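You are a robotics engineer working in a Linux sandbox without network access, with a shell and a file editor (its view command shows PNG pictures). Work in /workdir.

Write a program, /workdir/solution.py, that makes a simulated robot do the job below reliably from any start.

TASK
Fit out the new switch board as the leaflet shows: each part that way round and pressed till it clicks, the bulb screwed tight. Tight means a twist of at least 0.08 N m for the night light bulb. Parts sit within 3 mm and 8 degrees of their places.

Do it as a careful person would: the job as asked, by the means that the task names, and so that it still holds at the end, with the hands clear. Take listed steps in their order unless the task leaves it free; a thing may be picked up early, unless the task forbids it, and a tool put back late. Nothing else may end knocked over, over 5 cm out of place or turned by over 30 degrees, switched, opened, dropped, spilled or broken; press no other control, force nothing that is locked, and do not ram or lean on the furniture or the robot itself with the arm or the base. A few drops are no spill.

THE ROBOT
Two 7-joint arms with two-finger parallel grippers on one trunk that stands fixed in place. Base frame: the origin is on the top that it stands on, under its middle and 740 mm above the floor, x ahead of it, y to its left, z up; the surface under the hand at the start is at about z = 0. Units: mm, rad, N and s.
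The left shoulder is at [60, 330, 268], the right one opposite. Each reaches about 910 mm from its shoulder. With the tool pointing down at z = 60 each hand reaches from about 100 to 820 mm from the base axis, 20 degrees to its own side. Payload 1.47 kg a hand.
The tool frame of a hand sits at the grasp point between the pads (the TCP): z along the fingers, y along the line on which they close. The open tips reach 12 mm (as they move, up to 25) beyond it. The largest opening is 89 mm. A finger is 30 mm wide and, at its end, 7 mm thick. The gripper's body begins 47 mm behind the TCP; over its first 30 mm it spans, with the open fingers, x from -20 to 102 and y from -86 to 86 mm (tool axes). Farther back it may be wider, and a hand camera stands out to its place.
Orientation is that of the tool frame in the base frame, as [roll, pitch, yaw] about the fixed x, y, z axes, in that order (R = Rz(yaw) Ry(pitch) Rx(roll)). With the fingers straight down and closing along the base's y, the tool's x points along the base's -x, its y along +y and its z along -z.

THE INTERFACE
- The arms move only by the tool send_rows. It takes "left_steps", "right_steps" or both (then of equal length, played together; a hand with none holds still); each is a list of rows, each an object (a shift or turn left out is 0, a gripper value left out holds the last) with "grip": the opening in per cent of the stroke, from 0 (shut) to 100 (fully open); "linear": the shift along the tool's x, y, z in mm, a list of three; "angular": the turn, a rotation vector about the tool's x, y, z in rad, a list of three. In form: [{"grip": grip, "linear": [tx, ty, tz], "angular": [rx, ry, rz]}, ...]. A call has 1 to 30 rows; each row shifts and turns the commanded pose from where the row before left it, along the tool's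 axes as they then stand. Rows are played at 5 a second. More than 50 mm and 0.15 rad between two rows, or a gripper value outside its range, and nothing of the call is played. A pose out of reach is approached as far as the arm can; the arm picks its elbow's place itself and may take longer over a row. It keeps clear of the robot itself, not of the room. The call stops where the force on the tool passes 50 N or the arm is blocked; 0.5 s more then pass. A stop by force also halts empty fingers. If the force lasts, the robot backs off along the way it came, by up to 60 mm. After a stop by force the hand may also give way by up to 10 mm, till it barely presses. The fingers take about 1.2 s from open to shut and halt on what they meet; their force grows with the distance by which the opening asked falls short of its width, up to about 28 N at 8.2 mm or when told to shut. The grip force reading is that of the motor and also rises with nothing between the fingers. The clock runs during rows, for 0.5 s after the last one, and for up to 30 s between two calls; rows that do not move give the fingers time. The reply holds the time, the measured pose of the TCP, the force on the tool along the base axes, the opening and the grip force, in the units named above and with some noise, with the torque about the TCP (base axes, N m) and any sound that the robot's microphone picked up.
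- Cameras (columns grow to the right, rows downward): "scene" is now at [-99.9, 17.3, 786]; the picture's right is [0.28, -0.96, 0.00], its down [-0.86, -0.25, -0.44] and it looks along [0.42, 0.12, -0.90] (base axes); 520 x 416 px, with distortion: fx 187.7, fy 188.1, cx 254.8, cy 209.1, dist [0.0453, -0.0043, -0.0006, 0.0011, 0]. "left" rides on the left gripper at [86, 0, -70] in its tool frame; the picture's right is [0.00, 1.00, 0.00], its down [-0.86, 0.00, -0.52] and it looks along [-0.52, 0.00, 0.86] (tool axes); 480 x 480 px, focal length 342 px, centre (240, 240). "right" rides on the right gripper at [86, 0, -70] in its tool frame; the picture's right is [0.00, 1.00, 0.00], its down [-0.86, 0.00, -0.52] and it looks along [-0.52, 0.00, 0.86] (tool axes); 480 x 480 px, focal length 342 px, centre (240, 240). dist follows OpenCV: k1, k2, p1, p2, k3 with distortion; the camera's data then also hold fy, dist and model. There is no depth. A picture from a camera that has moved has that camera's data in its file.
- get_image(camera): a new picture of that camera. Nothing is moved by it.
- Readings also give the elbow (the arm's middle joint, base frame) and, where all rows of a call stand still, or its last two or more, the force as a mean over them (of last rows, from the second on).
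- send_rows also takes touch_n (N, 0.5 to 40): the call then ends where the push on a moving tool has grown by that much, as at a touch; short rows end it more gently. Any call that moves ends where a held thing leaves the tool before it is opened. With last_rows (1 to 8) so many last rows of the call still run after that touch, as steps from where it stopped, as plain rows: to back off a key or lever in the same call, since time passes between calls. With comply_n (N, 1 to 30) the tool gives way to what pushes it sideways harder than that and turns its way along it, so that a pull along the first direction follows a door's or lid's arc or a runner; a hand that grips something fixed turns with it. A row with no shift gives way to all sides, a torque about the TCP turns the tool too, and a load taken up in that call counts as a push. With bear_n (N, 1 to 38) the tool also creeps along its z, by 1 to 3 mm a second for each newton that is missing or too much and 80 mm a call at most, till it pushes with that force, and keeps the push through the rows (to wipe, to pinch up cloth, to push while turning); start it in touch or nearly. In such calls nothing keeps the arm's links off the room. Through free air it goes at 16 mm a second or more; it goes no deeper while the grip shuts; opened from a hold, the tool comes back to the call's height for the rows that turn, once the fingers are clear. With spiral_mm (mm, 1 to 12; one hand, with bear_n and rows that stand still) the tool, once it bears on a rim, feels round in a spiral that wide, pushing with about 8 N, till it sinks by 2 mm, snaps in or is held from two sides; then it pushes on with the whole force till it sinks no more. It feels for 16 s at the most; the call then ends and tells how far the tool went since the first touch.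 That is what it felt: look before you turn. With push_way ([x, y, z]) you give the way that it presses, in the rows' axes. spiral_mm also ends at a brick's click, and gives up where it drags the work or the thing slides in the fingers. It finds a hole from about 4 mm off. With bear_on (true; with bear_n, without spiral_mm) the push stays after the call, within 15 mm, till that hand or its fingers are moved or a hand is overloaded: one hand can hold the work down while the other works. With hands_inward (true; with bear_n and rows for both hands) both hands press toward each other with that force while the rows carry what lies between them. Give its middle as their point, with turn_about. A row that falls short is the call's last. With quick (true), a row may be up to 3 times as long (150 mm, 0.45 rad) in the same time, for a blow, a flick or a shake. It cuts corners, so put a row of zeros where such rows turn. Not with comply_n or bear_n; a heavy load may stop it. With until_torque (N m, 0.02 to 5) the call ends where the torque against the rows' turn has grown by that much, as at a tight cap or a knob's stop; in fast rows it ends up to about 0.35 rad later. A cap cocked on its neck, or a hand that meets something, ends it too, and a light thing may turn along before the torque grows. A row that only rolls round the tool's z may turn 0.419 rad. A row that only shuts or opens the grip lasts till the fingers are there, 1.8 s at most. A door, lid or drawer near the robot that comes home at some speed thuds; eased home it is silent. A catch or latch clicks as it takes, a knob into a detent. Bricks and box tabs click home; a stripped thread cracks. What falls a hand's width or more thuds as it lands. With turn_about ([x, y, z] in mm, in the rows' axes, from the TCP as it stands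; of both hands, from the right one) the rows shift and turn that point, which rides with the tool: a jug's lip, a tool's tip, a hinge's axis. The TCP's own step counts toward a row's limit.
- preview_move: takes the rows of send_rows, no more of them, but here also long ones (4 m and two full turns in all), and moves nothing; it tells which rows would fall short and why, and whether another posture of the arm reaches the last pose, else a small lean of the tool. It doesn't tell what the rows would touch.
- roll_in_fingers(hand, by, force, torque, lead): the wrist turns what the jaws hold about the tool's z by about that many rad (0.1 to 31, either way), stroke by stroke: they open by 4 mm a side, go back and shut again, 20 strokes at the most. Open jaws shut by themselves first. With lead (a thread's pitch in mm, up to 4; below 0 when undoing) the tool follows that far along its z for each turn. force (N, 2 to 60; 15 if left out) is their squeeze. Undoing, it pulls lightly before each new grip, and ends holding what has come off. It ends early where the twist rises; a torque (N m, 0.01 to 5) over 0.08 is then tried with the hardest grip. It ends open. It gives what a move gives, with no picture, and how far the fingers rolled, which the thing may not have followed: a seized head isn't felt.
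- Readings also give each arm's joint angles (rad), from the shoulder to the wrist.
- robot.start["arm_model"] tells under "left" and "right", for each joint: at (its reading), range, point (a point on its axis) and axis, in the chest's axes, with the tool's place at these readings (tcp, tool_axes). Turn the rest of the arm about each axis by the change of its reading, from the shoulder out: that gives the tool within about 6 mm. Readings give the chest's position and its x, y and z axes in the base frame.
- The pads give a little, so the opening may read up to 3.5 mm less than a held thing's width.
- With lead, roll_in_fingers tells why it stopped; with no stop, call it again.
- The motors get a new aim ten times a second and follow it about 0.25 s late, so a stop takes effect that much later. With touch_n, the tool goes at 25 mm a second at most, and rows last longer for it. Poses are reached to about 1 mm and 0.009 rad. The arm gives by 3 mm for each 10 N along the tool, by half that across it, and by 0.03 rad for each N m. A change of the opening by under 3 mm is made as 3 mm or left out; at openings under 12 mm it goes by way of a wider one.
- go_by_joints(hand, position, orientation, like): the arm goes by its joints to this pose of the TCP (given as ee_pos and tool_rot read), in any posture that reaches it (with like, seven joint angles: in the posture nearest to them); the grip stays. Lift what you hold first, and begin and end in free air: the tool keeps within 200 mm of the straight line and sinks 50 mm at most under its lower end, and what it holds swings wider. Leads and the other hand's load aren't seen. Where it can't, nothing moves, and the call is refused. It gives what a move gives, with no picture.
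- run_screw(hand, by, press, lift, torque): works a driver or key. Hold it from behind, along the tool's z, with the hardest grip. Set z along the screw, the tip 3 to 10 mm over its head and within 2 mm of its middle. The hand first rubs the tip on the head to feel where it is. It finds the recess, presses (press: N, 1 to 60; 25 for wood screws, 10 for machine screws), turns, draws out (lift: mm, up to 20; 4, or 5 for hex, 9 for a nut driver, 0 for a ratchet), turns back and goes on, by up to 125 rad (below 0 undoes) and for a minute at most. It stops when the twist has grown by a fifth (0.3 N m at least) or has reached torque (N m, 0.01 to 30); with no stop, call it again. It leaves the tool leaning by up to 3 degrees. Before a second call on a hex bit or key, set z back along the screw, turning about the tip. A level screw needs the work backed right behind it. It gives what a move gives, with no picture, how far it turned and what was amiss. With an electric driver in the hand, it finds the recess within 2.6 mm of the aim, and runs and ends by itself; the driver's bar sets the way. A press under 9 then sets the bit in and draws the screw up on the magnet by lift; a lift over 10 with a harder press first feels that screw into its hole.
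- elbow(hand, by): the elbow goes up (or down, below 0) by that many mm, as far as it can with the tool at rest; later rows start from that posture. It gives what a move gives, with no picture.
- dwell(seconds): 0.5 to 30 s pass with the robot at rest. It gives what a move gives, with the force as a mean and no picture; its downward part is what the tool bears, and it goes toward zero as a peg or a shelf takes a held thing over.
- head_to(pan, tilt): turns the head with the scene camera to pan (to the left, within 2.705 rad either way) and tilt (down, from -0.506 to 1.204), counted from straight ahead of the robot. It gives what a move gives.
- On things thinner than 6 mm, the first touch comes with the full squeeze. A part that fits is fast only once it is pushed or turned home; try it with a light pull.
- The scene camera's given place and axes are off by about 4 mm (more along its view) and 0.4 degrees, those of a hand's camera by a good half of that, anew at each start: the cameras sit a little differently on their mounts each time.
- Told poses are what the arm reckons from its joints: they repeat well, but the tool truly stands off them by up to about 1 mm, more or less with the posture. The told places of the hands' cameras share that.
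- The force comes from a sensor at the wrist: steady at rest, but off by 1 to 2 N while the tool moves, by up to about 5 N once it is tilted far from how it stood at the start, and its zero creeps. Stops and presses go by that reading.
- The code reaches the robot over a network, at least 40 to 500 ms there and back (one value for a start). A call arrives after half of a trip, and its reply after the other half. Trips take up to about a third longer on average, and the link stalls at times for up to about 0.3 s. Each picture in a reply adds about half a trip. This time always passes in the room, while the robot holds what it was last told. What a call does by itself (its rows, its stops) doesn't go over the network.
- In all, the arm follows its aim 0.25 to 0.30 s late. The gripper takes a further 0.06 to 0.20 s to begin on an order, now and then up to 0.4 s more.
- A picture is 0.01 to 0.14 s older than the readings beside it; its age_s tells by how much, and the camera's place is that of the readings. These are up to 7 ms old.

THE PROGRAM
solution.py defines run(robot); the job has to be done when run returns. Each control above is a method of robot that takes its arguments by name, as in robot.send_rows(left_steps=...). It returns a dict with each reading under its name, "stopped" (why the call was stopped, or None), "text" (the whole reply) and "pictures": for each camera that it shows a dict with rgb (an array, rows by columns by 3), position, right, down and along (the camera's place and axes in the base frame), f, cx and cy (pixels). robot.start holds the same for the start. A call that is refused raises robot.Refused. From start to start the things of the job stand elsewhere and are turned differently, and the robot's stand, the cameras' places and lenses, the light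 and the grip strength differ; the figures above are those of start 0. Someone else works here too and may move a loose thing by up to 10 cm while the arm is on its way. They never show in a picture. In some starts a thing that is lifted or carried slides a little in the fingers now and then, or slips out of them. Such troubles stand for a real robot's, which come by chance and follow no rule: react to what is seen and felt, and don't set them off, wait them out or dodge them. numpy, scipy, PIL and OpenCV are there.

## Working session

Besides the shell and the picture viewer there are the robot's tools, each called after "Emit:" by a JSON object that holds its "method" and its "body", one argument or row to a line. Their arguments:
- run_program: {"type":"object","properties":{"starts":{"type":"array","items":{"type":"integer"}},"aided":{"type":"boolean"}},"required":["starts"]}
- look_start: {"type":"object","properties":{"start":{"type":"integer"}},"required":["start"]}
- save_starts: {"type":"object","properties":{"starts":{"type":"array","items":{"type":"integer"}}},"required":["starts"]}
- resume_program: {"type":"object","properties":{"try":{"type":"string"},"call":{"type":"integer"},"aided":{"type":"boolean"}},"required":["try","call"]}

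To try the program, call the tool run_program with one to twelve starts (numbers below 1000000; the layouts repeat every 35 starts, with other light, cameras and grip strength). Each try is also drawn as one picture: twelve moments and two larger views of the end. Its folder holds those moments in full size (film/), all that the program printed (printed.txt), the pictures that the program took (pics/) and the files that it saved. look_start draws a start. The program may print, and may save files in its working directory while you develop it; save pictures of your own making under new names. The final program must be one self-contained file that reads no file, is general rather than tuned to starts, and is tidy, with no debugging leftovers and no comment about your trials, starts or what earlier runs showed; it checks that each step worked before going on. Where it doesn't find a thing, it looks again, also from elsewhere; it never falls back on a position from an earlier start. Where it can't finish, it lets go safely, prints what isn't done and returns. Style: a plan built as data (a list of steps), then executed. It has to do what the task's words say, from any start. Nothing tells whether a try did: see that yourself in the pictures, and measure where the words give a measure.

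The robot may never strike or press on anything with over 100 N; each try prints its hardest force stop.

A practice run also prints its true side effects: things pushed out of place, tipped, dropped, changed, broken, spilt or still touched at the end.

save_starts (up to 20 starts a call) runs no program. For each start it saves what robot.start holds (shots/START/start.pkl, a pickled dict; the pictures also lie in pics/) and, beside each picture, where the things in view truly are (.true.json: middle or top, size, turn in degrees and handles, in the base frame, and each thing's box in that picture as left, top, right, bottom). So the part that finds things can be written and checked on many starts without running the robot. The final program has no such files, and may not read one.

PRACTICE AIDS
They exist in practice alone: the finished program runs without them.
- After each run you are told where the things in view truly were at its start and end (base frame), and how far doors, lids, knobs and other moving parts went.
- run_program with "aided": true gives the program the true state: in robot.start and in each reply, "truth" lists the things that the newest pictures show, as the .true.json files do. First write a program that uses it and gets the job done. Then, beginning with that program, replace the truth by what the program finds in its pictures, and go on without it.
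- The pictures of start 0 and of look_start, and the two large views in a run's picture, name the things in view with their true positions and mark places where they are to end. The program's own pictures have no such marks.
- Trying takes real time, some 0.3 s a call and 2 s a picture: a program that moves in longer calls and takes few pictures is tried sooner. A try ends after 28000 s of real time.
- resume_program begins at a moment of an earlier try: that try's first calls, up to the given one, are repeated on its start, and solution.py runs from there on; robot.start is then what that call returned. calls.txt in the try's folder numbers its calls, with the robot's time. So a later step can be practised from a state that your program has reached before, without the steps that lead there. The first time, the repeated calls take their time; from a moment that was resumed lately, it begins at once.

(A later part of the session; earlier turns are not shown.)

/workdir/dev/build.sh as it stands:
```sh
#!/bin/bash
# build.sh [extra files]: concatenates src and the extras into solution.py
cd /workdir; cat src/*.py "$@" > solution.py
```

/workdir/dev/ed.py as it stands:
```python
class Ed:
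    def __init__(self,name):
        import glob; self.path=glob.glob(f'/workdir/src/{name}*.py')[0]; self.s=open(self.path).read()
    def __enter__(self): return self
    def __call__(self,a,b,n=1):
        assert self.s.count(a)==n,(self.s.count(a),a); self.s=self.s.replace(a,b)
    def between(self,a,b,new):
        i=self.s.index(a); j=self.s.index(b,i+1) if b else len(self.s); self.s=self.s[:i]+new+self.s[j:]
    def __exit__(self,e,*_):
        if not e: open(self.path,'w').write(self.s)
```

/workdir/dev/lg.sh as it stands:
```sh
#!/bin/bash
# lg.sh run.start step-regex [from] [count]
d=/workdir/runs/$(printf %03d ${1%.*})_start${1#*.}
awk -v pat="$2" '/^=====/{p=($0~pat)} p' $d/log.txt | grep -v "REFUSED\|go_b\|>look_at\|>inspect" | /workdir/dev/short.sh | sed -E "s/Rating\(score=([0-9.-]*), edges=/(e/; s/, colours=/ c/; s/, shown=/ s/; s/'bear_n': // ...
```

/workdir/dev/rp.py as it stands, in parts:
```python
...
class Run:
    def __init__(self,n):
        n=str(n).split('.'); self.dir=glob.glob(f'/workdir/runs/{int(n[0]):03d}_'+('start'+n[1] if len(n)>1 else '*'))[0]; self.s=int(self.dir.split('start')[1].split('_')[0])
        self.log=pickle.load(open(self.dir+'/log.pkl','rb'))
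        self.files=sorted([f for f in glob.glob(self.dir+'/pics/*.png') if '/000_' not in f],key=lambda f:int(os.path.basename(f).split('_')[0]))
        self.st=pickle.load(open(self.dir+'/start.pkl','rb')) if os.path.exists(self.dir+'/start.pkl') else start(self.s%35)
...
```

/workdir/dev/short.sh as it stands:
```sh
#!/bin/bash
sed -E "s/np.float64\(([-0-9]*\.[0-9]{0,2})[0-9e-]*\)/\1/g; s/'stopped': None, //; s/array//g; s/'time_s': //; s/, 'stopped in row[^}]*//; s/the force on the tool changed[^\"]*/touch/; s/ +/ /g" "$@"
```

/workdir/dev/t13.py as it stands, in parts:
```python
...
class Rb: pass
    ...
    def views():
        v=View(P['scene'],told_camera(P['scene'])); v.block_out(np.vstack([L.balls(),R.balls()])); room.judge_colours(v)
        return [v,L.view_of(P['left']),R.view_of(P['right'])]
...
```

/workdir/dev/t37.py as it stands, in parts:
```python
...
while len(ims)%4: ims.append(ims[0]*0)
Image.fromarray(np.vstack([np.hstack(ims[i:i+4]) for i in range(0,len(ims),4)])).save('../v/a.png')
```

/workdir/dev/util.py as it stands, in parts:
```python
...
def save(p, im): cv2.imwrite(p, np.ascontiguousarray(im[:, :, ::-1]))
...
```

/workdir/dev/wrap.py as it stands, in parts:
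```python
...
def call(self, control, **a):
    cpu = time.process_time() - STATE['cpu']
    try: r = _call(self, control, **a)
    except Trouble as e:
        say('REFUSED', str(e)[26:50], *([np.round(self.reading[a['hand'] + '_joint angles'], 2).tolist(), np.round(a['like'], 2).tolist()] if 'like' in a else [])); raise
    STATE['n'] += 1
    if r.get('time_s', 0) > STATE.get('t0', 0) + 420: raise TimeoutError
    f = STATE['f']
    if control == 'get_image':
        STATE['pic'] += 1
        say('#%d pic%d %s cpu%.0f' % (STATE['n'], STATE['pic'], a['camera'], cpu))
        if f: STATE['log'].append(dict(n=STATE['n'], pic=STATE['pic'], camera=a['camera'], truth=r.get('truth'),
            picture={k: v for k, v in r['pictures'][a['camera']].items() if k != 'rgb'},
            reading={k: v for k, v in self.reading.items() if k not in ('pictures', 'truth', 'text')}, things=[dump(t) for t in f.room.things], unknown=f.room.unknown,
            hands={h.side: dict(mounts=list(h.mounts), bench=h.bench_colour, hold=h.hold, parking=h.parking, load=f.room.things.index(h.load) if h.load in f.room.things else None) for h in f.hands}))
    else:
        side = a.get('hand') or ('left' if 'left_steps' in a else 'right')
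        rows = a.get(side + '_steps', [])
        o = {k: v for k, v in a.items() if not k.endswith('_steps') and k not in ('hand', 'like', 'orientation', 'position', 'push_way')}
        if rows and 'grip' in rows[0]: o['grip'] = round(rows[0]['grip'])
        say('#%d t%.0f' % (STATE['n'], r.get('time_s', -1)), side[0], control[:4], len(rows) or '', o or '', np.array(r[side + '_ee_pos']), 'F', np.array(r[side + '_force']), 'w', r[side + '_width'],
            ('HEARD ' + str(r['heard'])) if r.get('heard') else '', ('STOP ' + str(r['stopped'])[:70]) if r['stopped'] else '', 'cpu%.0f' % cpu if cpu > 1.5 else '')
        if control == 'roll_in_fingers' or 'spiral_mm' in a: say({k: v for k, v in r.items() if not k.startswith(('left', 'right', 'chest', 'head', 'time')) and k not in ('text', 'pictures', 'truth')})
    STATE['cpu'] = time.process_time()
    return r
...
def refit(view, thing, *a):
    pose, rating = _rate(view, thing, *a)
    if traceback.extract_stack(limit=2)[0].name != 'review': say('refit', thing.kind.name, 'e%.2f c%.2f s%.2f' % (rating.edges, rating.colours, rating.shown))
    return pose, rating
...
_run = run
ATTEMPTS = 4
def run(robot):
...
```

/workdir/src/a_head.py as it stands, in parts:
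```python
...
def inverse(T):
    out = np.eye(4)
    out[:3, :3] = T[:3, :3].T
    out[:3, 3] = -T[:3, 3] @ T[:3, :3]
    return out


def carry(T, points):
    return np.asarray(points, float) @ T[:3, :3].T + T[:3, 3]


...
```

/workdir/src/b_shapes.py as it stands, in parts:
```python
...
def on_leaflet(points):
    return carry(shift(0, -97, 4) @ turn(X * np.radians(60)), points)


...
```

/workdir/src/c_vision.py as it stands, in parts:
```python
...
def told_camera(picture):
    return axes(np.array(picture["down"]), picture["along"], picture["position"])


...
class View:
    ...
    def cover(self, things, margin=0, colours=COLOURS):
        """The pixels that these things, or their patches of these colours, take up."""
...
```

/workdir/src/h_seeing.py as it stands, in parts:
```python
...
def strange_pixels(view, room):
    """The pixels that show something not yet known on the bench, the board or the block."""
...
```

```bash
cd /workdir/dev; cat t26.py | head -30; W=150 ./lg.sh 19.7 frame 1 70 | grep -v "refit\|agree\|see_seat\|identify\|grip'"
```

```text
from t13 import *
boards=pickle.load(open('boards.pkl','rb'))
for s in sorted(int(d) for d in os.listdir('../shots')):
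    room,views=setup(s); vs=views(); b=find_board(vs,room)
    if b is None: print(s,'none'); continue
    room.set_board(b.pose); l=find_leaflet(views(),room); tr=[t for t in alltruth(s) if 'leaf' in t['name']]
    g=gap(b.pose,boards[s%35])[0] if s%35 in boards else -1
    print(s,'b%.0f m%.2f'%(g,b.match),'l m%.2f'%l.match,'%.0f'%math.dist(l.pose[:2,3],tr[0]['centre'][:2]) if tr else '',end=' | ')
===== fit the face frame
 #285 pic65 right cpu0
 <inspect face_frame@[ -80.3 -197.4 7.5] up[0.0, 0.0, 1.0] yaw78 m0.81 z1.3 
 <plan_move Move right cost13.1 w56 open70/70 lean8/8 
 >pick face_frame@[ -80.3 -197.4 7.5] up[0.0, 0.0, 1.0] yaw78 m0.81 z1.3
 #290 pic66 right cpu0
 <confirm face_frame@[ -80.4 -197.7 7.5] up[0.0, 0.0, 1.0] yaw78 m0.81 z1.3
 #292 t548 r 1 [ -83.6 -197.5 79.1] F [ 0.2 -0.2 0.1] w 70.0 
 #293 t550 r 2 {'touch_n': 6.0} [ -83.1 -197.5 27.5] F [ 0. -0.1 0.4] w 70.0 
 #295 pic67 right cpu0
 took [ 0.6 -0.3 -0.4] [ 0. -0. -0.1]deg (e0.74 c0.76 s0.83)
 #296 t554 r 1 {'touch_n': 15} [ -82.9 -197.6 42.6] F [ 0.1 -0.1 -0.2] w 56.1 
 #297 t555 r 2 [ -82.8 -197.2 89.5] F [-0.2 -0.1 0. ] w 56.1 
fit the face frame: there is no clear way for the right arm
 >back_off
 #298 t573 r 3 [ -82.6 -197.3 151.9] F [ 0.1 0.1 -0.1] w 56.1 cpu17
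 >put_down
 #301 pic68 right cpu0
 <see_hold [0. 0. 0.] [0. 0. 0.]deg
 #302 t579 r 2 {'touch_n': 6.0} [ -83.4 -197. 48.5] F [ 0. -0.2 0. ] w 56.1 
 #303 t581 r 1 {'touch_n': 4} [ -83.5 -197.2 27.7] F [ 0.1 -0.4 0.1] w 56.1 
 #305 t583 r 3 [ -83.7 -197.5 89.2] F [ 0.2 -0.1 0.7] w 70.3 
 #310 pic69 right cpu0
 #313 pic70 right cpu0
 <inspect face_frame@[ -81. -197.4 7.5] up[0.0, 0.0, 1.0] yaw78 m0.78 z1.3 
 <plan_move Move right cost16.9 w56 open70/70 lean8/8 
 >set_aside face_frame@[ -81. -197.4 7.5] up[0.0, 0.0, 1.0] yaw78 m0.78 z1.3
 <set_aside False 
 >pick face_frame@[ -81. -197.4 7.5] up[0.0, 0.0, 1.0] yaw78 m0.78 z1.3
 #318 pic71 right cpu0
 <confirm face_frame@[ -80.9 -197.7 7.1] up[0.0, 0.0, 1.0] yaw78 m0.78 z1.3
 #320 t623 r 1 [ -83.9 -197.4 78.9] F [0.1 0. 0.3] w 70.0 
 #321 t625 r 2 {'touch_n': 6.0} [ -84.1 -197.2 27.1] F [0. 0.1 0.5] w 70.0 
 #323 pic72 right cpu0
 took [-0.4 -0.3 -0.1] [-0.2 -0.1 0.1]deg (e0.68 c0.71 s0.67)
 #324 t629 r 1 {'touch_n': 15} [ -83.6 -197.2 42. ] F [-0.1 -0.3 0.2] w 36.3 STOP stopped in row 1 (right hand): the held thing left the tool; the com
 #325 t630 r 1 {'touch_n': 4} [ -83.6 -197.3 41.9] F [ 0. -0.4 0.2] w 0.0 STOP stopped in row 1 (right hand): touch
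 #327 t633 r 3 [ -84.1 -197.4 104.4] F [0.1 0. 0.1] w 70.3 
fit the face frame: the face frame does not come up
 >back_off
 #328 t634 r 3 [ -83.8 -197.8 166. ] F [0. 0. 0.] w 70.3 
 #334 pic73 right cpu0
 #337 pic74 right cpu0
 <inspect face_frame@[ -80.4 -196.6 7.5] up[0.0, 0.0, 1.0] yaw78 m0.70 z1.3 
 >set_aside face_frame@[ -80.4 -196.6 7.5] up[0.0, 0.0, 1.0] yaw78 m0.70 z1.3
 <set_aside False 
 >shove face_frame@[ -80.4 -196.6 7.5] up[0.0, 0.0, 1.0] yaw78 m0.70 z1.3
 #341 t675 r 3 {'touch_n': 6.0} [-126.9 -230.6 32.5] F [0. 0.1 0.1] w 0.0 
 #342 t679 r 17 {'touch_n': 6.0} [ -92.1 -195.7 32.3] F [-0.3 0. 0.2] w 0.0 
 #343 t680 r 1 [ -95.6 -199. 32.3] F [-0.2 -0.2 0.2] w 0.0 
 #344 t681 r 3 [ -95.8 -199.4 94.9] F [-0.2 -0.1 0.2] w 0.0 
```

```bash
cd /workdir/dev; cat > t40.py <<'E'
from rp import *
best={}
u,w=np.meshgrid(np.linspace(-210,210,420),np.linspace(300,0,300)); P=on_leaflet(np.dstack([u,w,0*u]).reshape(-1,3))
Q=P.reshape(300,420,3)[215:265:10,255:370:20].reshape(-1,3)
for d in sorted(glob.glob('/workdir/runs/01[4-9]*')+glob.glob('/workdir/runs/02*')):
    if not os.path.exists(d+'/log.pkl'): continue
    R=Run(os.path.basename(d).replace('_start','.'))
    for i,e in enumerate(R.log):
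        L=[t for t in e['things'] if t[0]=='leaflet']
        if not L or e['camera']=='scene': continue
        C=told_camera(e['picture']); q=carry(inverse(C)@L[0][1],Q); px=q[:,:2]/q[:,2:]*342+240
        if (q[:,2]>0).all() and (px>0).all() and (px[:,0]<480).all() and (px[:,1]<300).all():
            a=ConvexHull(px).volume
            if a>best.get(R.s%35,(0,))[0]: best[R.s%35]=(a,R.files[i],inverse(C)@L[0][1])
ims=[]
for s,(a,fn,T) in sorted(best.items()):
    q=carry(T,P); px=(q[:,:2]/q[:,2:]*342+239.5).reshape(300,420,2).astype(np.float32)
    px=cv2.resize(px[205:300,245:378],(266,190))
    im=cv2.remap(np.array(Image.open(fn).convert('RGB')),px,None,cv2.INTER_CUBIC); cv2.putText(im,str(s),(3,15),0,.5,(255,0,0),2); ims.append(im)
while len(ims)%6: ims.append(ims[0]*0)
Image.fromarray(np.vstack([np.hstack(ims[i:i+6]) for i in range(0,len(ims),6)])).save('../v/a.png')
E
python3 t40.py; timeout 550 python3 t26.py
```

```text
0 b7 m0.86 l m0.41 8 | 1 b2 m0.78 l m0.49 2 | 2 b2 m0.81 l m0.44 7 | 3 b8 m0.60 l m0.37 7 | 4 b4 m0.75 l m0.45 8 | 5 b5 m0.76 l m0.47 9 | 6 b3 m0.84 l m0.54 4 | 7 b1 m0.78 l m0.31 1 | 8 b3 m0.81 l m0.50 1 | 9 b3 m0.86 l m0.52 1 | 10 b3 m0.66 l m0.41 1 | 11 b2 m0.77 l m0.46 11 | 12 b3 m0.76 l m0.41 2 | 13 b2 m0.71 l m0.48 1 | 14 b4 m0.86 l m0.47 2 | 15 b3 m0.57 l m0.38 11 | 16 b2 m0.77 l m0.47 2 | 17 b2 m0.82 l m0.43 8 | 18 b2 m0.85 l m0.49 2 | 19 b5 m0.59 l m0.42 11 | 20 b1 m0.76 l m0.46 1 | 21 b2 m0.73 l m0.50 1 | 22 b4 m0.75 l m0.49 1 | 24 b47 m0.74 l m0.51 4 | 25 b3 m0.69 l m0.46 1 | 26 b6 m0.82 l m0.44 1 | 27 b3 m0.83 l m0.48 4 | 28 b4 m0.82 l m0.43 1 | 29 b1 m0.70 l m0.49 3 | 30 b4 m0.70 l m0.50 2 | 31 b3 m0.79 l m0.52 1 | 32 b3 m0.79 l m0.49 1 | 33 b9 m0.75 l m0.46 9 | 34 b1 m0.79 l m0.49 1 | 35 b8 m0.84 l m0.49 3 | 45 b3 m0.73 l m0.43 2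 | 58 b-1 m0.83 l m0.41 2 | 59 b50 m0.57 l m0.45 1 | 100 b5 m0.59 l m0.43 1 | 207 b4 m0.81 l m0.45 0 | 314 b2 m0.71 l m0.47 2 | 421 b3 m0.71 l m0.40 3 | 528 b1 m0.76 l m0.48 4 | 635 b6 m0.77 l m0.45 1 | 742 b5 m0.86 l m0.39 1 | 849 b14 m0.79 l m0.40 10 | 
```

View /workdir/v/a.png

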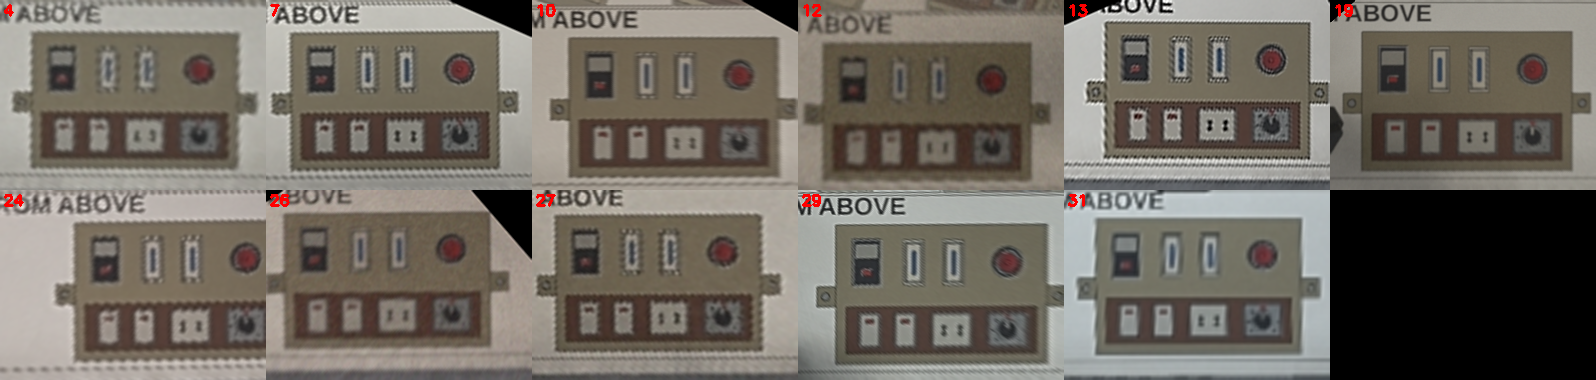

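```bash
cd /workdir/dev; python3 sm.py 16 17 18 19 21 | grep -v "^#\|leaflet\|find the\|bulb\|check the\|snap" | cut -c1-160 | head; cat > e_tmp.py <<'E'
from ed import Ed
with Ed('f_') as e:
    e("""            if way is None:
                break
            if all(map(self.hop, way)):
                return
""","""            if way and all(map(self.hop, way)):
                return
            if not (way or self.load):
                break
""")
with Ed('i_') as e:
    e("""                if strange_pixels(views[-1], room)[views[-1].cover([thing])].mean() < 0.1 and thing.zoom > 0.5 \\
                        and refit(views[-1], thing, room, 6)[1].match < 0.3:
""","""                if is_gone(views[-1], thing, room):
""")
with Ed('h_') as e:
    e("""def review(view""",'''def is_gone(view, thing, room):
    """Whether the view shows nothing where a thing, which the room no longer lists, was well seen before."""
    bare = strange_pixels(view, room)[view.cover([thing])].mean() < 0.1
    return bare and thing.zoom > 0.5 and refit(view, thing, room, 6)[1].match < 0.3


def review(view''')
E
python3 e_tmp.py; sed -i 's/^ATTEMPTS = 4/ATTEMPTS = 6/; s/+ 420: raise/+ 700: raise/' wrap.py; ./build.sh dev/wrap.py
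```

```text
  t the face frame 419s p24  [l 4.0 0/0] SPIRAL STOP#234(stopped in row 6 (left hand): it sank and bears ag) SLID0.9/3 touch !!the face frame met something over
  ht switch module 181s p10  [r 11.1 39/52] !!there is no clear way for the right arm!! >set_aside [r 7.7 38/52] !!there is no clear way for the right arm!! >se
  t the face frame 102s p11 R8 [r 3.5 0/0] STOP#299(stopped (right hand): the held thing left the tool) !!the held thing left the tool; the commanded pose is no
  t the face frame 383s p24  [r 8.2 15/15] !!there is no clear way for the right arm!! touch [r 6.9 15/15] !!there is no clear way for the right arm!! touch >se
  t the face frame 325s p9 R304 [l 6.8 15/15] STOP#334(stopped (left hand): the held thing left the tool;) !!the held thing left the tool; the commanded pose is
  e fan speed knob 419s p56  >sweep >sweep >sweep >sweep >sweep !!Traceback (most recent call last):!! !!TimeoutError!! !!TimeoutError()!!
  e fan speed knob 409s p26  [l 6.0 15/15] STOP#318(stopped (left hand): the held thing left the tool;) !!the held thing left the tool; the commanded pose is no
  e fan speed knob 446s p40  [l 3.3 0/0] !!REHEARSED DROP at [293.4 162.2 134.3]!! !!the fan speed knob has slipped out of the fingers!! >sweep [l 3.0 0/0] !!RE
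  e fan speed knob 422s p33  [l 6.0 15/15] !!REHEARSED DROP at [179.4  -1.8  90.4]!! !!the fan speed knob has slipped out of the fingers!! >set_aside >shove >sw
  e fan speed knob 435s p35  [r 4.2 0/0] !!REHEARSED DROP at [269.8 160.4 128.4]!! !!the fan speed knob has slipped out of the fingers!! >sweep >set_aside [r 1.
```

Emit:
{"method": "run_program", "body": {
  "starts": [1050,1051,1052,1053,1054,1055,1056,1057,1058,1059,1080,1077],
  "aided": true
}}

```text
start 1050: the program ran to its end; ended at 643 s after 335 calls; force stops 0; side effects: none; picture: runs/023_start1050/film.png
truly, at the start (base frame, mm): small circuit breaker middle [405.0, 500.0, 17.0], turned 24.0 degrees; fuse carrier middle [796.0, 228.0, 10.0], turned 7.0 degrees; fuse carrier middle [603.0, 409.0, 10.0], turned 157.0 degrees; switch module middle [433.0, 589.0, 12.0], turned 84.0 degrees; switch module middle [775.0, 397.0, 12.0], turned 176.0 degrees; socket module middle [316.0, 396.0, 15.0], turned 49.0 degrees; fan speed module middle [205.0, 65.0, 21.0], turned -40.0 degrees; face frame middle [59.0, -123.0, 8.0], turned -142.0 degrees; fan speed knob middle [274.0, 20.0, 9.0], turned 156.0 degrees; night light bulb middle [574.0, 459.0, 12.0], turned 66.0 degrees; switch board leaflet middle [519.0, -115.0, 133.0], turned -130.0 degrees; parts block middle [686.0, 225.0, 12.0], turned -160.0 degrees
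truly, at the end (base frame, mm): small circuit breaker middle [462.0, 228.0, 34.0], turned -134.0 degrees; fuse carrier middle [390.0, 156.0, 41.0], turned -135.0 degrees; fuse carrier middle [423.0, 189.0, 41.0], turned -135.0 degrees; switch module middle [403.0, 283.0, 27.0], turned -135.0 degrees; switch module middle [373.0, 253.0, 27.0], turned -135.0 degrees; socket module middle [334.0, 214.0, 25.0], turned 45.0 degrees; fan speed module middle [288.0, 168.0, 31.0], turned -135.0 degrees; face frame middle [343.0, 223.0, 30.0], turned -135.0 degrees; fan speed knob middle [288.0, 168.0, 49.0], turned -136.0 degrees; night light bulb middle [344.0, 111.0, 54.0], turned 13.0 degrees; switch board leaflet middle [519.0, -115.0, 133.0], turned -130.0 degrees; parts block middle [686.0, 225.0, 12.0], turned -160.0 degrees
fit the fan speed module: the fingers did not close squarely on the fan speed module
The switch board is fitted out.

start 1051: the program ran to its end; ended at 655 s after 348 calls; force stops 0; side effects: none; picture: runs/023_start1051/film.png
truly, at the start (base frame, mm): small circuit breaker middle [712.0, 334.0, 17.0], turned -154.0 degrees; fuse carrier middle [493.0, 363.0, 10.0], turned -162.0 degrees; fuse carrier middle [608.0, 348.0, 10.0], turned -41.0 degrees; switch module middle [416.0, 466.0, 12.0], turned -155.0 degrees; switch module middle [363.0, 385.0, 12.0], turned 120.0 degrees; socket module middle [400.0, 18.0, 15.0], turned -176.0 degrees; fan speed module middle [176.0, 204.0, 21.0], turned -85.0 degrees; face frame middle [246.0, -147.0, 8.0], turned 165.0 degrees; fan speed knob middle [134.0, 113.0, 9.0], turned -105.0 degrees; night light bulb middle [556.0, 316.0, 12.0], turned -124.0 degrees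; switch board leaflet middle [638.0, 1.0, 133.0], turned -143.0 degrees; parts block middle [592.0, 418.0, 12.0], turned -134.0 degrees
truly, at the end (base frame, mm): small circuit breaker middle [462.0, 228.0, 34.0], turned -135.0 degrees; fuse carrier middle [390.0, 156.0, 41.0], turned -135.0 degrees; fuse carrier middle [423.0, 189.0, 41.0], turned 45.0 degrees; switch module middle [373.0, 253.0, 28.0], turned -135.0 degrees; switch module middle [403.0, 283.0, 27.0], turned -134.0 degrees; socket module middle [334.0, 214.0, 25.0], turned -135.0 degrees; fan speed module middle [288.0, 168.0, 31.0], turned -135.0 degrees; face frame middle [343.0, 223.0, 30.0], turned -135.0 degrees; fan speed knob middle [288.0, 168.0, 49.0], turned -135.0 degrees; night light bulb middle [344.0, 111.0, 54.0], turned -140.0 degrees; switch board leaflet middle [638.0, 1.0, 133.0], turned -143.0 degrees; parts block middle [592.0, 418.0, 12.0], turned -134.0 degrees
fit the socket module: the fingers did not close squarely on the socket module
The switch board is fitted out.

start 1052: the program ran to its end; ended at 750 s after 368 calls; force stops 0; side effects: none; picture: runs/023_start1052/film.png
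truly, at the start (base frame, mm): small circuit breaker middle [518.0, 144.0, 17.0], turned -107.0 degrees; fuse carrier middle [479.0, 470.0, 10.0], turned -61.0 degrees; fuse carrier middle [654.0, 261.0, 10.0], turned 58.0 degrees; switch module middle [585.0, 183.0, 12.0], turned 34.0 degrees; switch module middle [506.0, 369.0, 12.0], turned 65.0 degrees; socket module middle [76.0, -162.0, 15.0], turned -92.0 degrees; fan speed module middle [162.0, 17.0, 21.0], turned 8.0 degrees; face frame middle [268.0, -36.0, 8.0], turned -154.0 degrees; fan speed knob middle [95.0, 52.0, 9.0], turned -141.0 degrees; night light bulb middle [422.0, 400.0, 12.0], turned 76.0 degrees; switch board leaflet middle [626.0, -6.0, 133.0], turned -128.0 degrees; parts block middle [630.0, 337.0, 12.0], turned -131.0 degrees
truly, at the end (base frame, mm): small circuit breaker middle [462.0, 228.0, 34.0], turned -135.0 degrees; fuse carrier middle [390.0, 156.0, 41.0], turned -135.0 degrees; fuse carrier middle [423.0, 189.0, 41.0], turned 45.0 degrees; switch module middle [373.0, 253.0, 27.0], turned -135.0 degrees; switch module middle [403.0, 283.0, 27.0], turned -135.0 degrees; socket module middle [334.0, 214.0, 25.0], turned 45.0 degrees; fan speed module middle [288.0, 168.0, 31.0], turned -135.0 degrees; face frame middle [343.0, 223.0, 30.0], turned -135.0 degrees; fan speed knob middle [288.0, 168.0, 49.0], turned -131.0 degrees; night light bulb middle [344.0, 111.0, 54.0], turned 92.0 degrees; switch board leaflet middle [626.0, -6.0, 133.0], turned -128.0 degrees; parts block middle [630.0, 337.0, 12.0], turned -131.0 degrees
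fit the socket module: the socket module has slipped out of the fingers
fit the fan speed module: the right arm was stopped: stopped (right hand): the held thing left the tool; the commanded pose is now the measured one
backing off: the fan speed module has slipped out of the fingers
The switch board is fitted out.

start 1053: the program ran to its end; ended at 595 s after 309 calls; force stops 0; side effects: none; picture: runs/023_start1053/film.png
truly, at the start (base frame, mm): small circuit breaker middle [453.0, 372.0, 17.0], turned -28.0 degrees; fuse carrier middle [683.0, 269.0, 10.0], turned 168.0 degrees; fuse carrier middle [553.0, 152.0, 10.0], turned 5.0 degrees; switch module middle [517.0, 426.0, 12.0], turned -64.0 degrees; switch module middle [249.0, 271.0, 12.0], turned 94.0 degrees; socket module middle [350.0, 371.0, 15.0], turned -173.0 degrees; fan speed module middle [167.0, 104.0, 21.0], turned 138.0 degrees; face frame middle [193.0, -105.0, 8.0], turned 47.0 degrees; fan speed knob middle [425.0, 16.0, 9.0], turned -101.0 degrees; night light bulb middle [632.0, 536.0, 12.0], turned 7.0 degrees; switch board leaflet middle [612.0, -25.0, 133.0], turned -134.0 degrees; parts block middle [622.0, 325.0, 12.0], turned -135.0 degrees
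truly, at the end (base frame, mm): small circuit breaker middle [462.0, 228.0, 34.0], turned -135.0 degrees; fuse carrier middle [390.0, 156.0, 41.0], turned -135.0 degrees; fuse carrier middle [423.0, 189.0, 41.0], turned 45.0 degrees; switch module middle [403.0, 283.0, 27.0], turned -135.0 degrees; switch module middle [373.0, 253.0, 27.0], turned -135.0 degrees; socket module middle [334.0, 214.0, 25.0], turned -135.0 degrees; fan speed module middle [288.0, 168.0, 31.0], turned -135.0 degrees; face frame middle [343.0, 223.0, 30.0], turned -135.0 degrees; fan speed knob middle [288.0, 168.0, 49.0], turned -138.0 degrees; night light bulb middle [344.0, 111.0, 54.0], turned 7.0 degrees; switch board leaflet middle [612.0, -25.0, 133.0], turned -134.0 degrees; parts block middle [622.0, 325.0, 12.0], turned -135.0 degrees
The switch board is fitted out.

start 1054: the program ran to its end; ended at 904 s after 433 calls; force stops 0; side effects: none; picture: runs/023_start1054/film.png
truly, at the start (base frame, mm): small circuit breaker middle [256.0, 314.0, 17.0], turned -116.0 degrees; fuse carrier middle [477.0, 192.0, 27.0], turned 30.0 degrees; fuse carrier middle [528.0, 166.0, 10.0], turned -57.0 degrees; switch module middle [543.0, 557.0, 12.0], turned -21.0 degrees; switch module middle [581.0, 496.0, 12.0], turned -93.0 degrees; socket module middle [359.0, -171.0, 15.0], turned 50.0 degrees; fan speed module middle [176.0, 156.0, 21.0], turned -89.0 degrees; face frame middle [164.0, -44.0, 8.0], turned -105.0 degrees; fan speed knob middle [80.0, 168.0, 9.0], turned -14.0 degrees; night light bulb middle [737.0, 305.0, 12.0], turned 88.0 degrees; switch board leaflet middle [622.0, -1.0, 133.0], turned -148.0 degrees; parts block middle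 [622.0, 325.0, 12.0], turned -135.0 degrees
truly, at the end (base frame, mm): small circuit breaker middle [462.0, 228.0, 34.0], turned -135.0 degrees; fuse carrier middle [390.0, 156.0, 41.0], turned -135.0 degrees; fuse carrier middle [423.0, 189.0, 41.0], turned 45.0 degrees; switch module middle [403.0, 283.0, 27.0], turned -135.0 degrees; switch module middle [373.0, 253.0, 27.0], turned -135.0 degrees; socket module middle [334.0, 214.0, 25.0], turned 45.0 degrees; fan speed module middle [288.0, 168.0, 31.0], turned -135.0 degrees; face frame middle [343.0, 223.0, 30.0], turned -135.0 degrees; fan speed knob middle [288.0, 168.0, 49.0], turned -135.0 degrees; night light bulb middle [344.0, 111.0, 54.0], turned -88.0 degrees; switch board leaflet middle [622.0, -1.0, 133.0], turned -148.0 degrees; parts block middle [622.0, 325.0, 12.0], turned -135.0 degrees
fit the circuit breaker: the left arm was stopped: stopped (left hand): the held thing left the tool; the commanded pose is now the measured one
backing off: the circuit breaker has slipped out of the fingers
fit the left fuse carrier: the fuse carrier is not where it was
fit the left switch module: the left arm was stopped: stopped (left hand): the held thing left the tool; the commanded pose is now the measured one
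backing off: the switch module has slipped out of the fingers
The switch board is fitted out.

start 1055: the program ran to its end; ended at 595 s after 299 calls; force stops 0; side effects: none; picture: runs/023_start1055/film.png
truly, at the start (base frame, mm): small circuit breaker middle [533.0, 474.0, 17.0], turned -111.0 degrees; fuse carrier middle [238.0, 292.0, 10.0], turned 93.0 degrees; fuse carrier middle [571.0, 234.0, 10.0], turned -21.0 degrees; switch module middle [391.0, 342.0, 12.0], turned 133.0 degrees; switch module middle [632.0, 492.0, 12.0], turned -174.0 degrees; socket module middle [479.0, 167.0, 15.0], turned 105.0 degrees; fan speed module middle [159.0, 73.0, 21.0], turned 77.0 degrees; face frame middle [157.0, -72.0, 8.0], turned -135.0 degrees; fan speed knob middle [230.0, -104.0, 9.0], turned 82.0 degrees; night light bulb middle [334.0, 405.0, 12.0], turned 91.0 degrees; switch board leaflet middle [508.0, -71.0, 133.0], turned -129.0 degrees; parts block middle [552.0, 325.0, 12.0], turned -135.0 degrees
truly, at the end (base frame, mm): small circuit breaker middle [391.0, 228.0, 34.0], turned -135.0 degrees; fuse carrier middle [319.0, 156.0, 41.0], turned -135.0 degrees; fuse carrier middle [353.0, 189.0, 41.0], turned 45.0 degrees; switch module middle [303.0, 253.0, 27.0], turned -135.0 degrees; switch module middle [332.0, 283.0, 27.0], turned -135.0 degrees; socket module middle [264.0, 214.0, 25.0], turned 45.0 degrees; fan speed module middle [217.0, 168.0, 31.0], turned -135.0 degrees; face frame middle [272.0, 223.0, 30.0], turned -135.0 degrees; fan speed knob middle [217.0, 168.0, 49.0], turned -133.0 degrees; night light bulb middle [274.0, 111.0, 54.0], turned 10.0 degrees; switch board leaflet middle [508.0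, -71.0, 133.0], turned -129.0 degrees; parts block middle [552.0, 325.0, 12.0], turned -135.0 degrees
The switch board is fitted out.

start 1056: the program ran to its end; ended at 803 s after 375 calls; force stops 0; side effects: none; picture: runs/023_start1056/film.png
truly, at the start (base frame, mm): small circuit breaker middle [647.0, 545.0, 17.0], turned 163.0 degrees; fuse carrier middle [418.0, 419.0, 10.0], turned -163.0 degrees; fuse carrier middle [716.0, 397.0, 10.0], turned -105.0 degrees; switch module middle [502.0, 97.0, 12.0], turned -90.0 degrees; switch module middle [571.0, 447.0, 12.0], turned -135.0 degrees; socket module middle [180.0, 125.0, 15.0], turned -103.0 degrees; fan speed module middle [214.0, 220.0, 21.0], turned 0.0 degrees; face frame middle [243.0, -202.0, 8.0], turned 118.0 degrees; fan speed knob middle [453.0, 29.0, 9.0], turned -143.0 degrees; night light bulb middle [516.0, 177.0, 12.0], turned 23.0 degrees; switch board leaflet middle [590.0, -45.0, 133.0], turned -139.0 degrees; parts block middle [622.0, 325.0, 12.0], turned -135.0 degrees
truly, at the end (base frame, mm): small circuit breaker middle [462.0, 228.0, 34.0], turned -135.0 degrees; fuse carrier middle [423.0, 189.0, 41.0], turned -135.0 degrees; fuse carrier middle [390.0, 156.0, 41.0], turned -135.0 degrees; switch module middle [373.0, 253.0, 27.0], turned -135.0 degrees; switch module middle [403.0, 283.0, 28.0], turned -135.0 degrees; socket module middle [334.0, 214.0, 25.0], turned -135.0 degrees; fan speed module middle [288.0, 168.0, 31.0], turned -135.0 degrees; face frame middle [343.0, 223.0, 30.0], turned -135.0 degrees; fan speed knob middle [288.0, 168.0, 49.0], turned -133.0 degrees; night light bulb middle [344.0, 111.0, 54.0], turned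 -118.0 degrees; switch board leaflet middle [590.0, -45.0, 133.0], turned -139.0 degrees; parts block middle [622.0, 325.0, 12.0], turned -135.0 degrees
fit the fan speed module: the fan speed module has slipped out of the fingers
The switch board is fitted out.

start 1057: the program ran to its end; ended at 826 s after 368 calls; force stops 0; side effects: none; picture: runs/023_start1057/film.png
truly, at the start (base frame, mm): small circuit breaker middle [175.0, 322.0, 17.0], turned -5.0 degrees; fuse carrier middle [595.0, 285.0, 10.0], turned -151.0 degrees; fuse carrier middle [386.0, 127.0, 10.0], turned 122.0 degrees; switch module middle [251.0, -54.0, 12.0], turned -94.0 degrees; switch module middle [479.0, 382.0, 12.0], turned 98.0 degrees; socket module middle [-52.0, 225.0, 15.0], turned 138.0 degrees; fan speed module middle [338.0, 41.0, 21.0], turned 101.0 degrees; face frame middle [-80.0, -198.0, 8.0], turned -12.0 degrees; fan speed knob middle [154.0, -159.0, 9.0], turned 156.0 degrees; night light bulb middle [309.0, 264.0, 12.0], turned 98.0 degrees; switch board leaflet middle [521.0, -4.0, 133.0], turned -130.0 degrees; parts block middle [489.0, 256.0, 12.0], turned -143.0 degrees
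truly, at the end (base frame, mm): small circuit breaker middle [320.0, 158.0, 34.0], turned -135.0 degrees; fuse carrier middle [248.0, 85.0, 41.0], turned -135.0 degrees; fuse carrier middle [282.0, 118.0, 41.0], turned -135.0 degrees; switch module middle [261.0, 212.0, 28.0], turned -135.0 degrees; switch module middle [232.0, 182.0, 28.0], turned -135.0 degrees; socket module middle [193.0, 143.0, 26.0], turned -135.0 degrees; fan speed module middle [146.0, 97.0, 31.0], turned -135.0 degrees; face frame middle [202.0, 152.0, 30.0], turned -135.0 degrees; fan speed knob middle [146.0, 97.0, 49.0], turned -136.0 degrees; night light bulb middle [203.0, 40.0, 54.0], turned 13.0 degrees; switch board leaflet middle [521.0, -4.0, 133.0], turned -130.0 degrees; parts block middle [489.0, 255.0, 12.0], turned -143.0 degrees
fit the face frame: there is no clear way for the right arm
The switch board is fitted out.

start 1058: the program ran to its end; ended at 923 s after 419 calls; force stops 0; side effects: none; picture: runs/023_start1058/film.png
truly, at the start (base frame, mm): small circuit breaker middle [531.0, 491.0, 17.0], turned 163.0 degrees; fuse carrier middle [624.0, 352.0, 10.0], turned 14.0 degrees; fuse carrier middle [534.0, 119.0, 10.0], turned -56.0 degrees; switch module middle [448.0, 341.0, 12.0], turned -32.0 degrees; switch module middle [326.0, -11.0, 12.0], turned -38.0 degrees; socket module middle [143.0, -110.0, 15.0], turned 123.0 degrees; fan speed module middle [269.0, -92.0, 21.0], turned 102.0 degrees; face frame middle [-58.0, -175.0, 8.0], turned -91.0 degrees; fan speed knob middle [210.0, -159.0, 9.0], turned 12.0 degrees; night light bulb middle [485.0, 439.0, 12.0], turned 100.0 degrees; switch board leaflet middle [495.0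, -157.0, 133.0], turned -133.0 degrees; parts block middle [552.0, 255.0, 12.0], turned -135.0 degrees
truly, at the end (base frame, mm): small circuit breaker middle [391.0, 158.0, 34.0], turned -135.0 degrees; fuse carrier middle [319.0, 86.0, 41.0], turned -135.0 degrees; fuse carrier middle [352.0, 119.0, 41.0], turned -135.0 degrees; switch module middle [332.0, 212.0, 27.0], turned -135.0 degrees; switch module middle [303.0, 183.0, 27.0], turned -135.0 degrees; socket module middle [264.0, 144.0, 25.0], turned 45.0 degrees; fan speed module middle [217.0, 97.0, 31.0], turned -135.0 degrees; face frame middle [272.0, 152.0, 30.0], turned -135.0 degrees; fan speed knob middle [217.0, 97.0, 49.0], turned -134.0 degrees; night light bulb middle [274.0, 40.0, 54.0], turned 27.0 degrees; switch board leaflet middle [495.0, -157.0, 133.0], turned -133.0 degrees; parts block middle [552.0, 255.0, 12.0], turned -135.0 degrees
fit the left switch module: the left arm was stopped: stopped (left hand): the held thing left the tool; the commanded pose is now the measured one
backing off: the switch module has slipped out of the fingers
fit the face frame: there is no clear way for the right arm
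The switch board is fitted out.

start 1059: the program ran to its end; ended at 947 s after 401 calls; force stops 0; side effects: none; picture: runs/023_start1059/film.png
truly, at the start (base frame, mm): small circuit breaker middle [252.0, 617.0, 17.0], turned -116.0 degrees; fuse carrier middle [383.0, 322.0, 10.0], turned 176.0 degrees; fuse carrier middle [165.0, 610.0, 10.0], turned -137.0 degrees; switch module middle [148.0, 173.0, 12.0], turned -15.0 degrees; switch module middle [229.0, 536.0, 12.0], turned 100.0 degrees; socket module middle [149.0, 253.0, 15.0], turned 56.0 degrees; fan speed module middle [441.0, -143.0, 21.0], turned 82.0 degrees; face frame middle [311.0, 23.0, 8.0], turned -161.0 degrees; fan speed knob middle [319.0, -96.0, 9.0], turned -75.0 degrees; night light bulb middle [255.0, 688.0, 12.0], turned 94.0 degrees; switch board leaflet middle [556.0, 168.0, 133.0], turned -93.0 degrees
truly, at the end (base frame, mm): small circuit breaker middle [315.0, 338.0, 34.0], turned -90.0 degrees; fuse carrier middle [316.0, 236.0, 41.0], turned -90.0 degrees; fuse carrier middle [316.0, 283.0, 41.0], turned 90.0 degrees; switch module middle [235.0, 335.0, 27.0], turned -90.0 degrees; switch module middle [235.0, 293.0, 28.0], turned -90.0 degrees; socket module middle [235.0, 238.0, 25.0], turned 90.0 degrees; fan speed module middle [235.0, 172.0, 31.0], turned -90.0 degrees; face frame middle [235.0, 250.0, 30.0], turned -90.0 degrees; fan speed knob middle [235.0, 172.0, 49.0], turned -90.0 degrees; night light bulb middle [315.0, 172.0, 54.0], turned 44.0 degrees; switch board leaflet middle [556.0, 168.0, 133.0], turned -93.0 degrees; parts block middle [360.0, 520.0, 12.0], turned -90.0 degrees
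fit the left fuse carrier: the fingers did not close squarely on the fuse carrier
The switch board is fitted out.

start 1080: the program ran to its end; ended at 752 s after 376 calls; force stops 0; side effects: none; picture: runs/023_start1080/film.png
truly, at the start (base frame, mm): small circuit breaker middle [215.0, -265.0, 17.0], turned 27.0 degrees; fuse carrier middle [163.0, 160.0, 10.0], turned 114.0 degrees; fuse carrier middle [342.0, -92.0, 27.0], turned -84.0 degrees; switch module middle [308.0, -358.0, 12.0], turned -102.0 degrees; switch module middle [52.0, -97.0, 12.0], turned -80.0 degrees; socket module middle [602.0, -276.0, 15.0], turned 65.0 degrees; fan speed module middle [529.0, -115.0, 21.0], turned 136.0 degrees; face frame middle [621.0, -454.0, 8.0], turned -102.0 degrees; fan speed knob middle [602.0, -179.0, 9.0], turned -64.0 degrees; night light bulb middle [34.0, 79.0, 12.0], turned -162.0 degrees; switch board leaflet middle [632.0, 7.0, 133.0], turned -49.0 degrees; parts block middle [240.0, 57.0, 12.0], turned -45.0 degrees
truly, at the end (base frame, mm): small circuit breaker middle [337.0, -104.0, 34.0], turned -45.0 degrees; fuse carrier middle [410.0, -176.0, 41.0], turned -45.0 degrees; fuse carrier middle [377.0, -143.0, 41.0], turned 135.0 degrees; switch module middle [313.0, -193.0, 28.0], turned -45.0 degrees; switch module middle [283.0, -163.0, 28.0], turned -45.0 degrees; socket module middle [351.0, -231.0, 25.0], turned -45.0 degrees; fan speed module middle [398.0, -278.0, 31.0], turned -45.0 degrees; face frame middle [343.0, -223.0, 30.0], turned -45.0 degrees; fan speed knob middle [398.0, -278.0, 49.0], turned -42.0 degrees; night light bulb middle [455.0, -221.0, 54.0], turned -48.0 degrees; parts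 block middle [240.0, 57.0, 12.0], turned -45.0 degrees; switch board leaflet middle [632.0, 7.0, 133.0], turned -49.0 degrees
The switch board is fitted out.

start 1077: the program ran to its end; ended at 735 s after 381 calls; force stops 0; side effects: none; picture: runs/023_start1077/film.png
truly, at the start (base frame, mm): small circuit breaker middle [691.0, 445.0, 17.0], turned 5.0 degrees; fuse carrier middle [709.0, 292.0, 10.0], turned 20.0 degrees; fuse carrier middle [749.0, 327.0, 10.0], turned 27.0 degrees; switch module middle [488.0, 522.0, 12.0], turned -137.0 degrees; switch module middle [550.0, 590.0, 12.0], turned 132.0 degrees; socket module middle [414.0, -15.0, 15.0], turned 140.0 degrees; fan speed module middle [235.0, 312.0, 21.0], turned -89.0 degrees; face frame middle [224.0, -102.0, 8.0], turned -98.0 degrees; fan speed knob middle [145.0, 42.0, 9.0], turned -9.0 degrees; night light bulb middle [521.0, 400.0, 12.0], turned 132.0 degrees; switch board leaflet middle [616.0, -39.0, 133.0], turned -137.0 degrees; parts block middle [557.0, 355.0, 12.0], turned -131.0 degrees
truly, at the end (base frame, mm): small circuit breaker middle [462.0, 228.0, 34.0], turned -135.0 degrees; fuse carrier middle [390.0, 156.0, 41.0], turned -135.0 degrees; fuse carrier middle [423.0, 189.0, 41.0], turned 45.0 degrees; switch module middle [403.0, 283.0, 27.0], turned -135.0 degrees; switch module middle [373.0, 253.0, 27.0], turned -134.0 degrees; socket module middle [334.0, 214.0, 25.0], turned 45.0 degrees; fan speed module middle [288.0, 168.0, 31.0], turned -135.0 degrees; face frame middle [343.0, 223.0, 30.0], turned -135.0 degrees; fan speed knob middle [288.0, 168.0, 49.0], turned -134.0 degrees; night light bulb middle [344.0, 111.0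, 54.0], turned 47.0 degrees; switch board leaflet middle [616.0, -39.0, 133.0], turned -137.0 degrees; parts block middle [557.0, 355.0, 12.0], turned -130.0 degrees
fit the circuit breaker: the left arm was stopped: stopped (left hand): the held thing left the tool; the commanded pose is now the measured one
backing off: the circuit breaker has slipped out of the fingers
The switch board is fitted out.
```

```bash
cd /workdir && wc -l src/*.py && cat dev/build.sh && grep -n "say(\|twist(" src/*.py && grep -c "REFUSED" runs/023_start*/log.txt; grep -n "'bear_n': 3[,}]" runs/023_start*/log.txt | cut -c1-200 | head
```

```text
   101 src/a_head.py
   351 src/b_shapes.py
   340 src/c_vision.py
   113 src/d_arm.py
   137 src/e_room.py
   308 src/f_hand.py
   209 src/g_grips.py
   194 src/h_seeing.py
   206 src/i_scout.py
   394 src/j_fitter.py
    55 src/k_plan.py
  2408 total
#!/bin/bash
# build.sh [extra files]: concatenates src and the extras into solution.py
cd /workdir; cat src/*.py "$@" > solution.py
src/j_fitter.py:43:        say('took', twist(inverse(tool @ seen) @ thing.pose), rate(view, shape, thing.pose, others))
src/j_fitter.py:177:        say('agree %.2f %.2f' % (agreement(thing.pose), agreement(slid)), twist(inverse(thing.pose) @ slid), len(self.imprint.edge))
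src/j_fitter.py:195:        say('stands', rating, twist(inverse(thing.pose) @ pose))
src/j_fitter.py:213:        say('entered', twist(off))
runs/023_start1050/log.txt:2
runs/023_start1051/log.txt:3
runs/023_start1052/log.txt:1
runs/023_start1053/log.txt:2
runs/023_start1054/log.txt:12
runs/023_start1055/log.txt:1
runs/023_start1056/log.txt:1
runs/023_start1057/log.txt:2
runs/023_start1058/log.txt:22
runs/023_start1059/log.txt:1
runs/023_start1077/log.txt:3
runs/023_start1080/log.txt:1
runs/023_start1052/log.txt:124:   #59 t140 l send 29 {'bear_n': 3, 'touch_n': 10} [690.4 260.3  44.2] F [-2.  -0.2  3.5] w 0.0   
```

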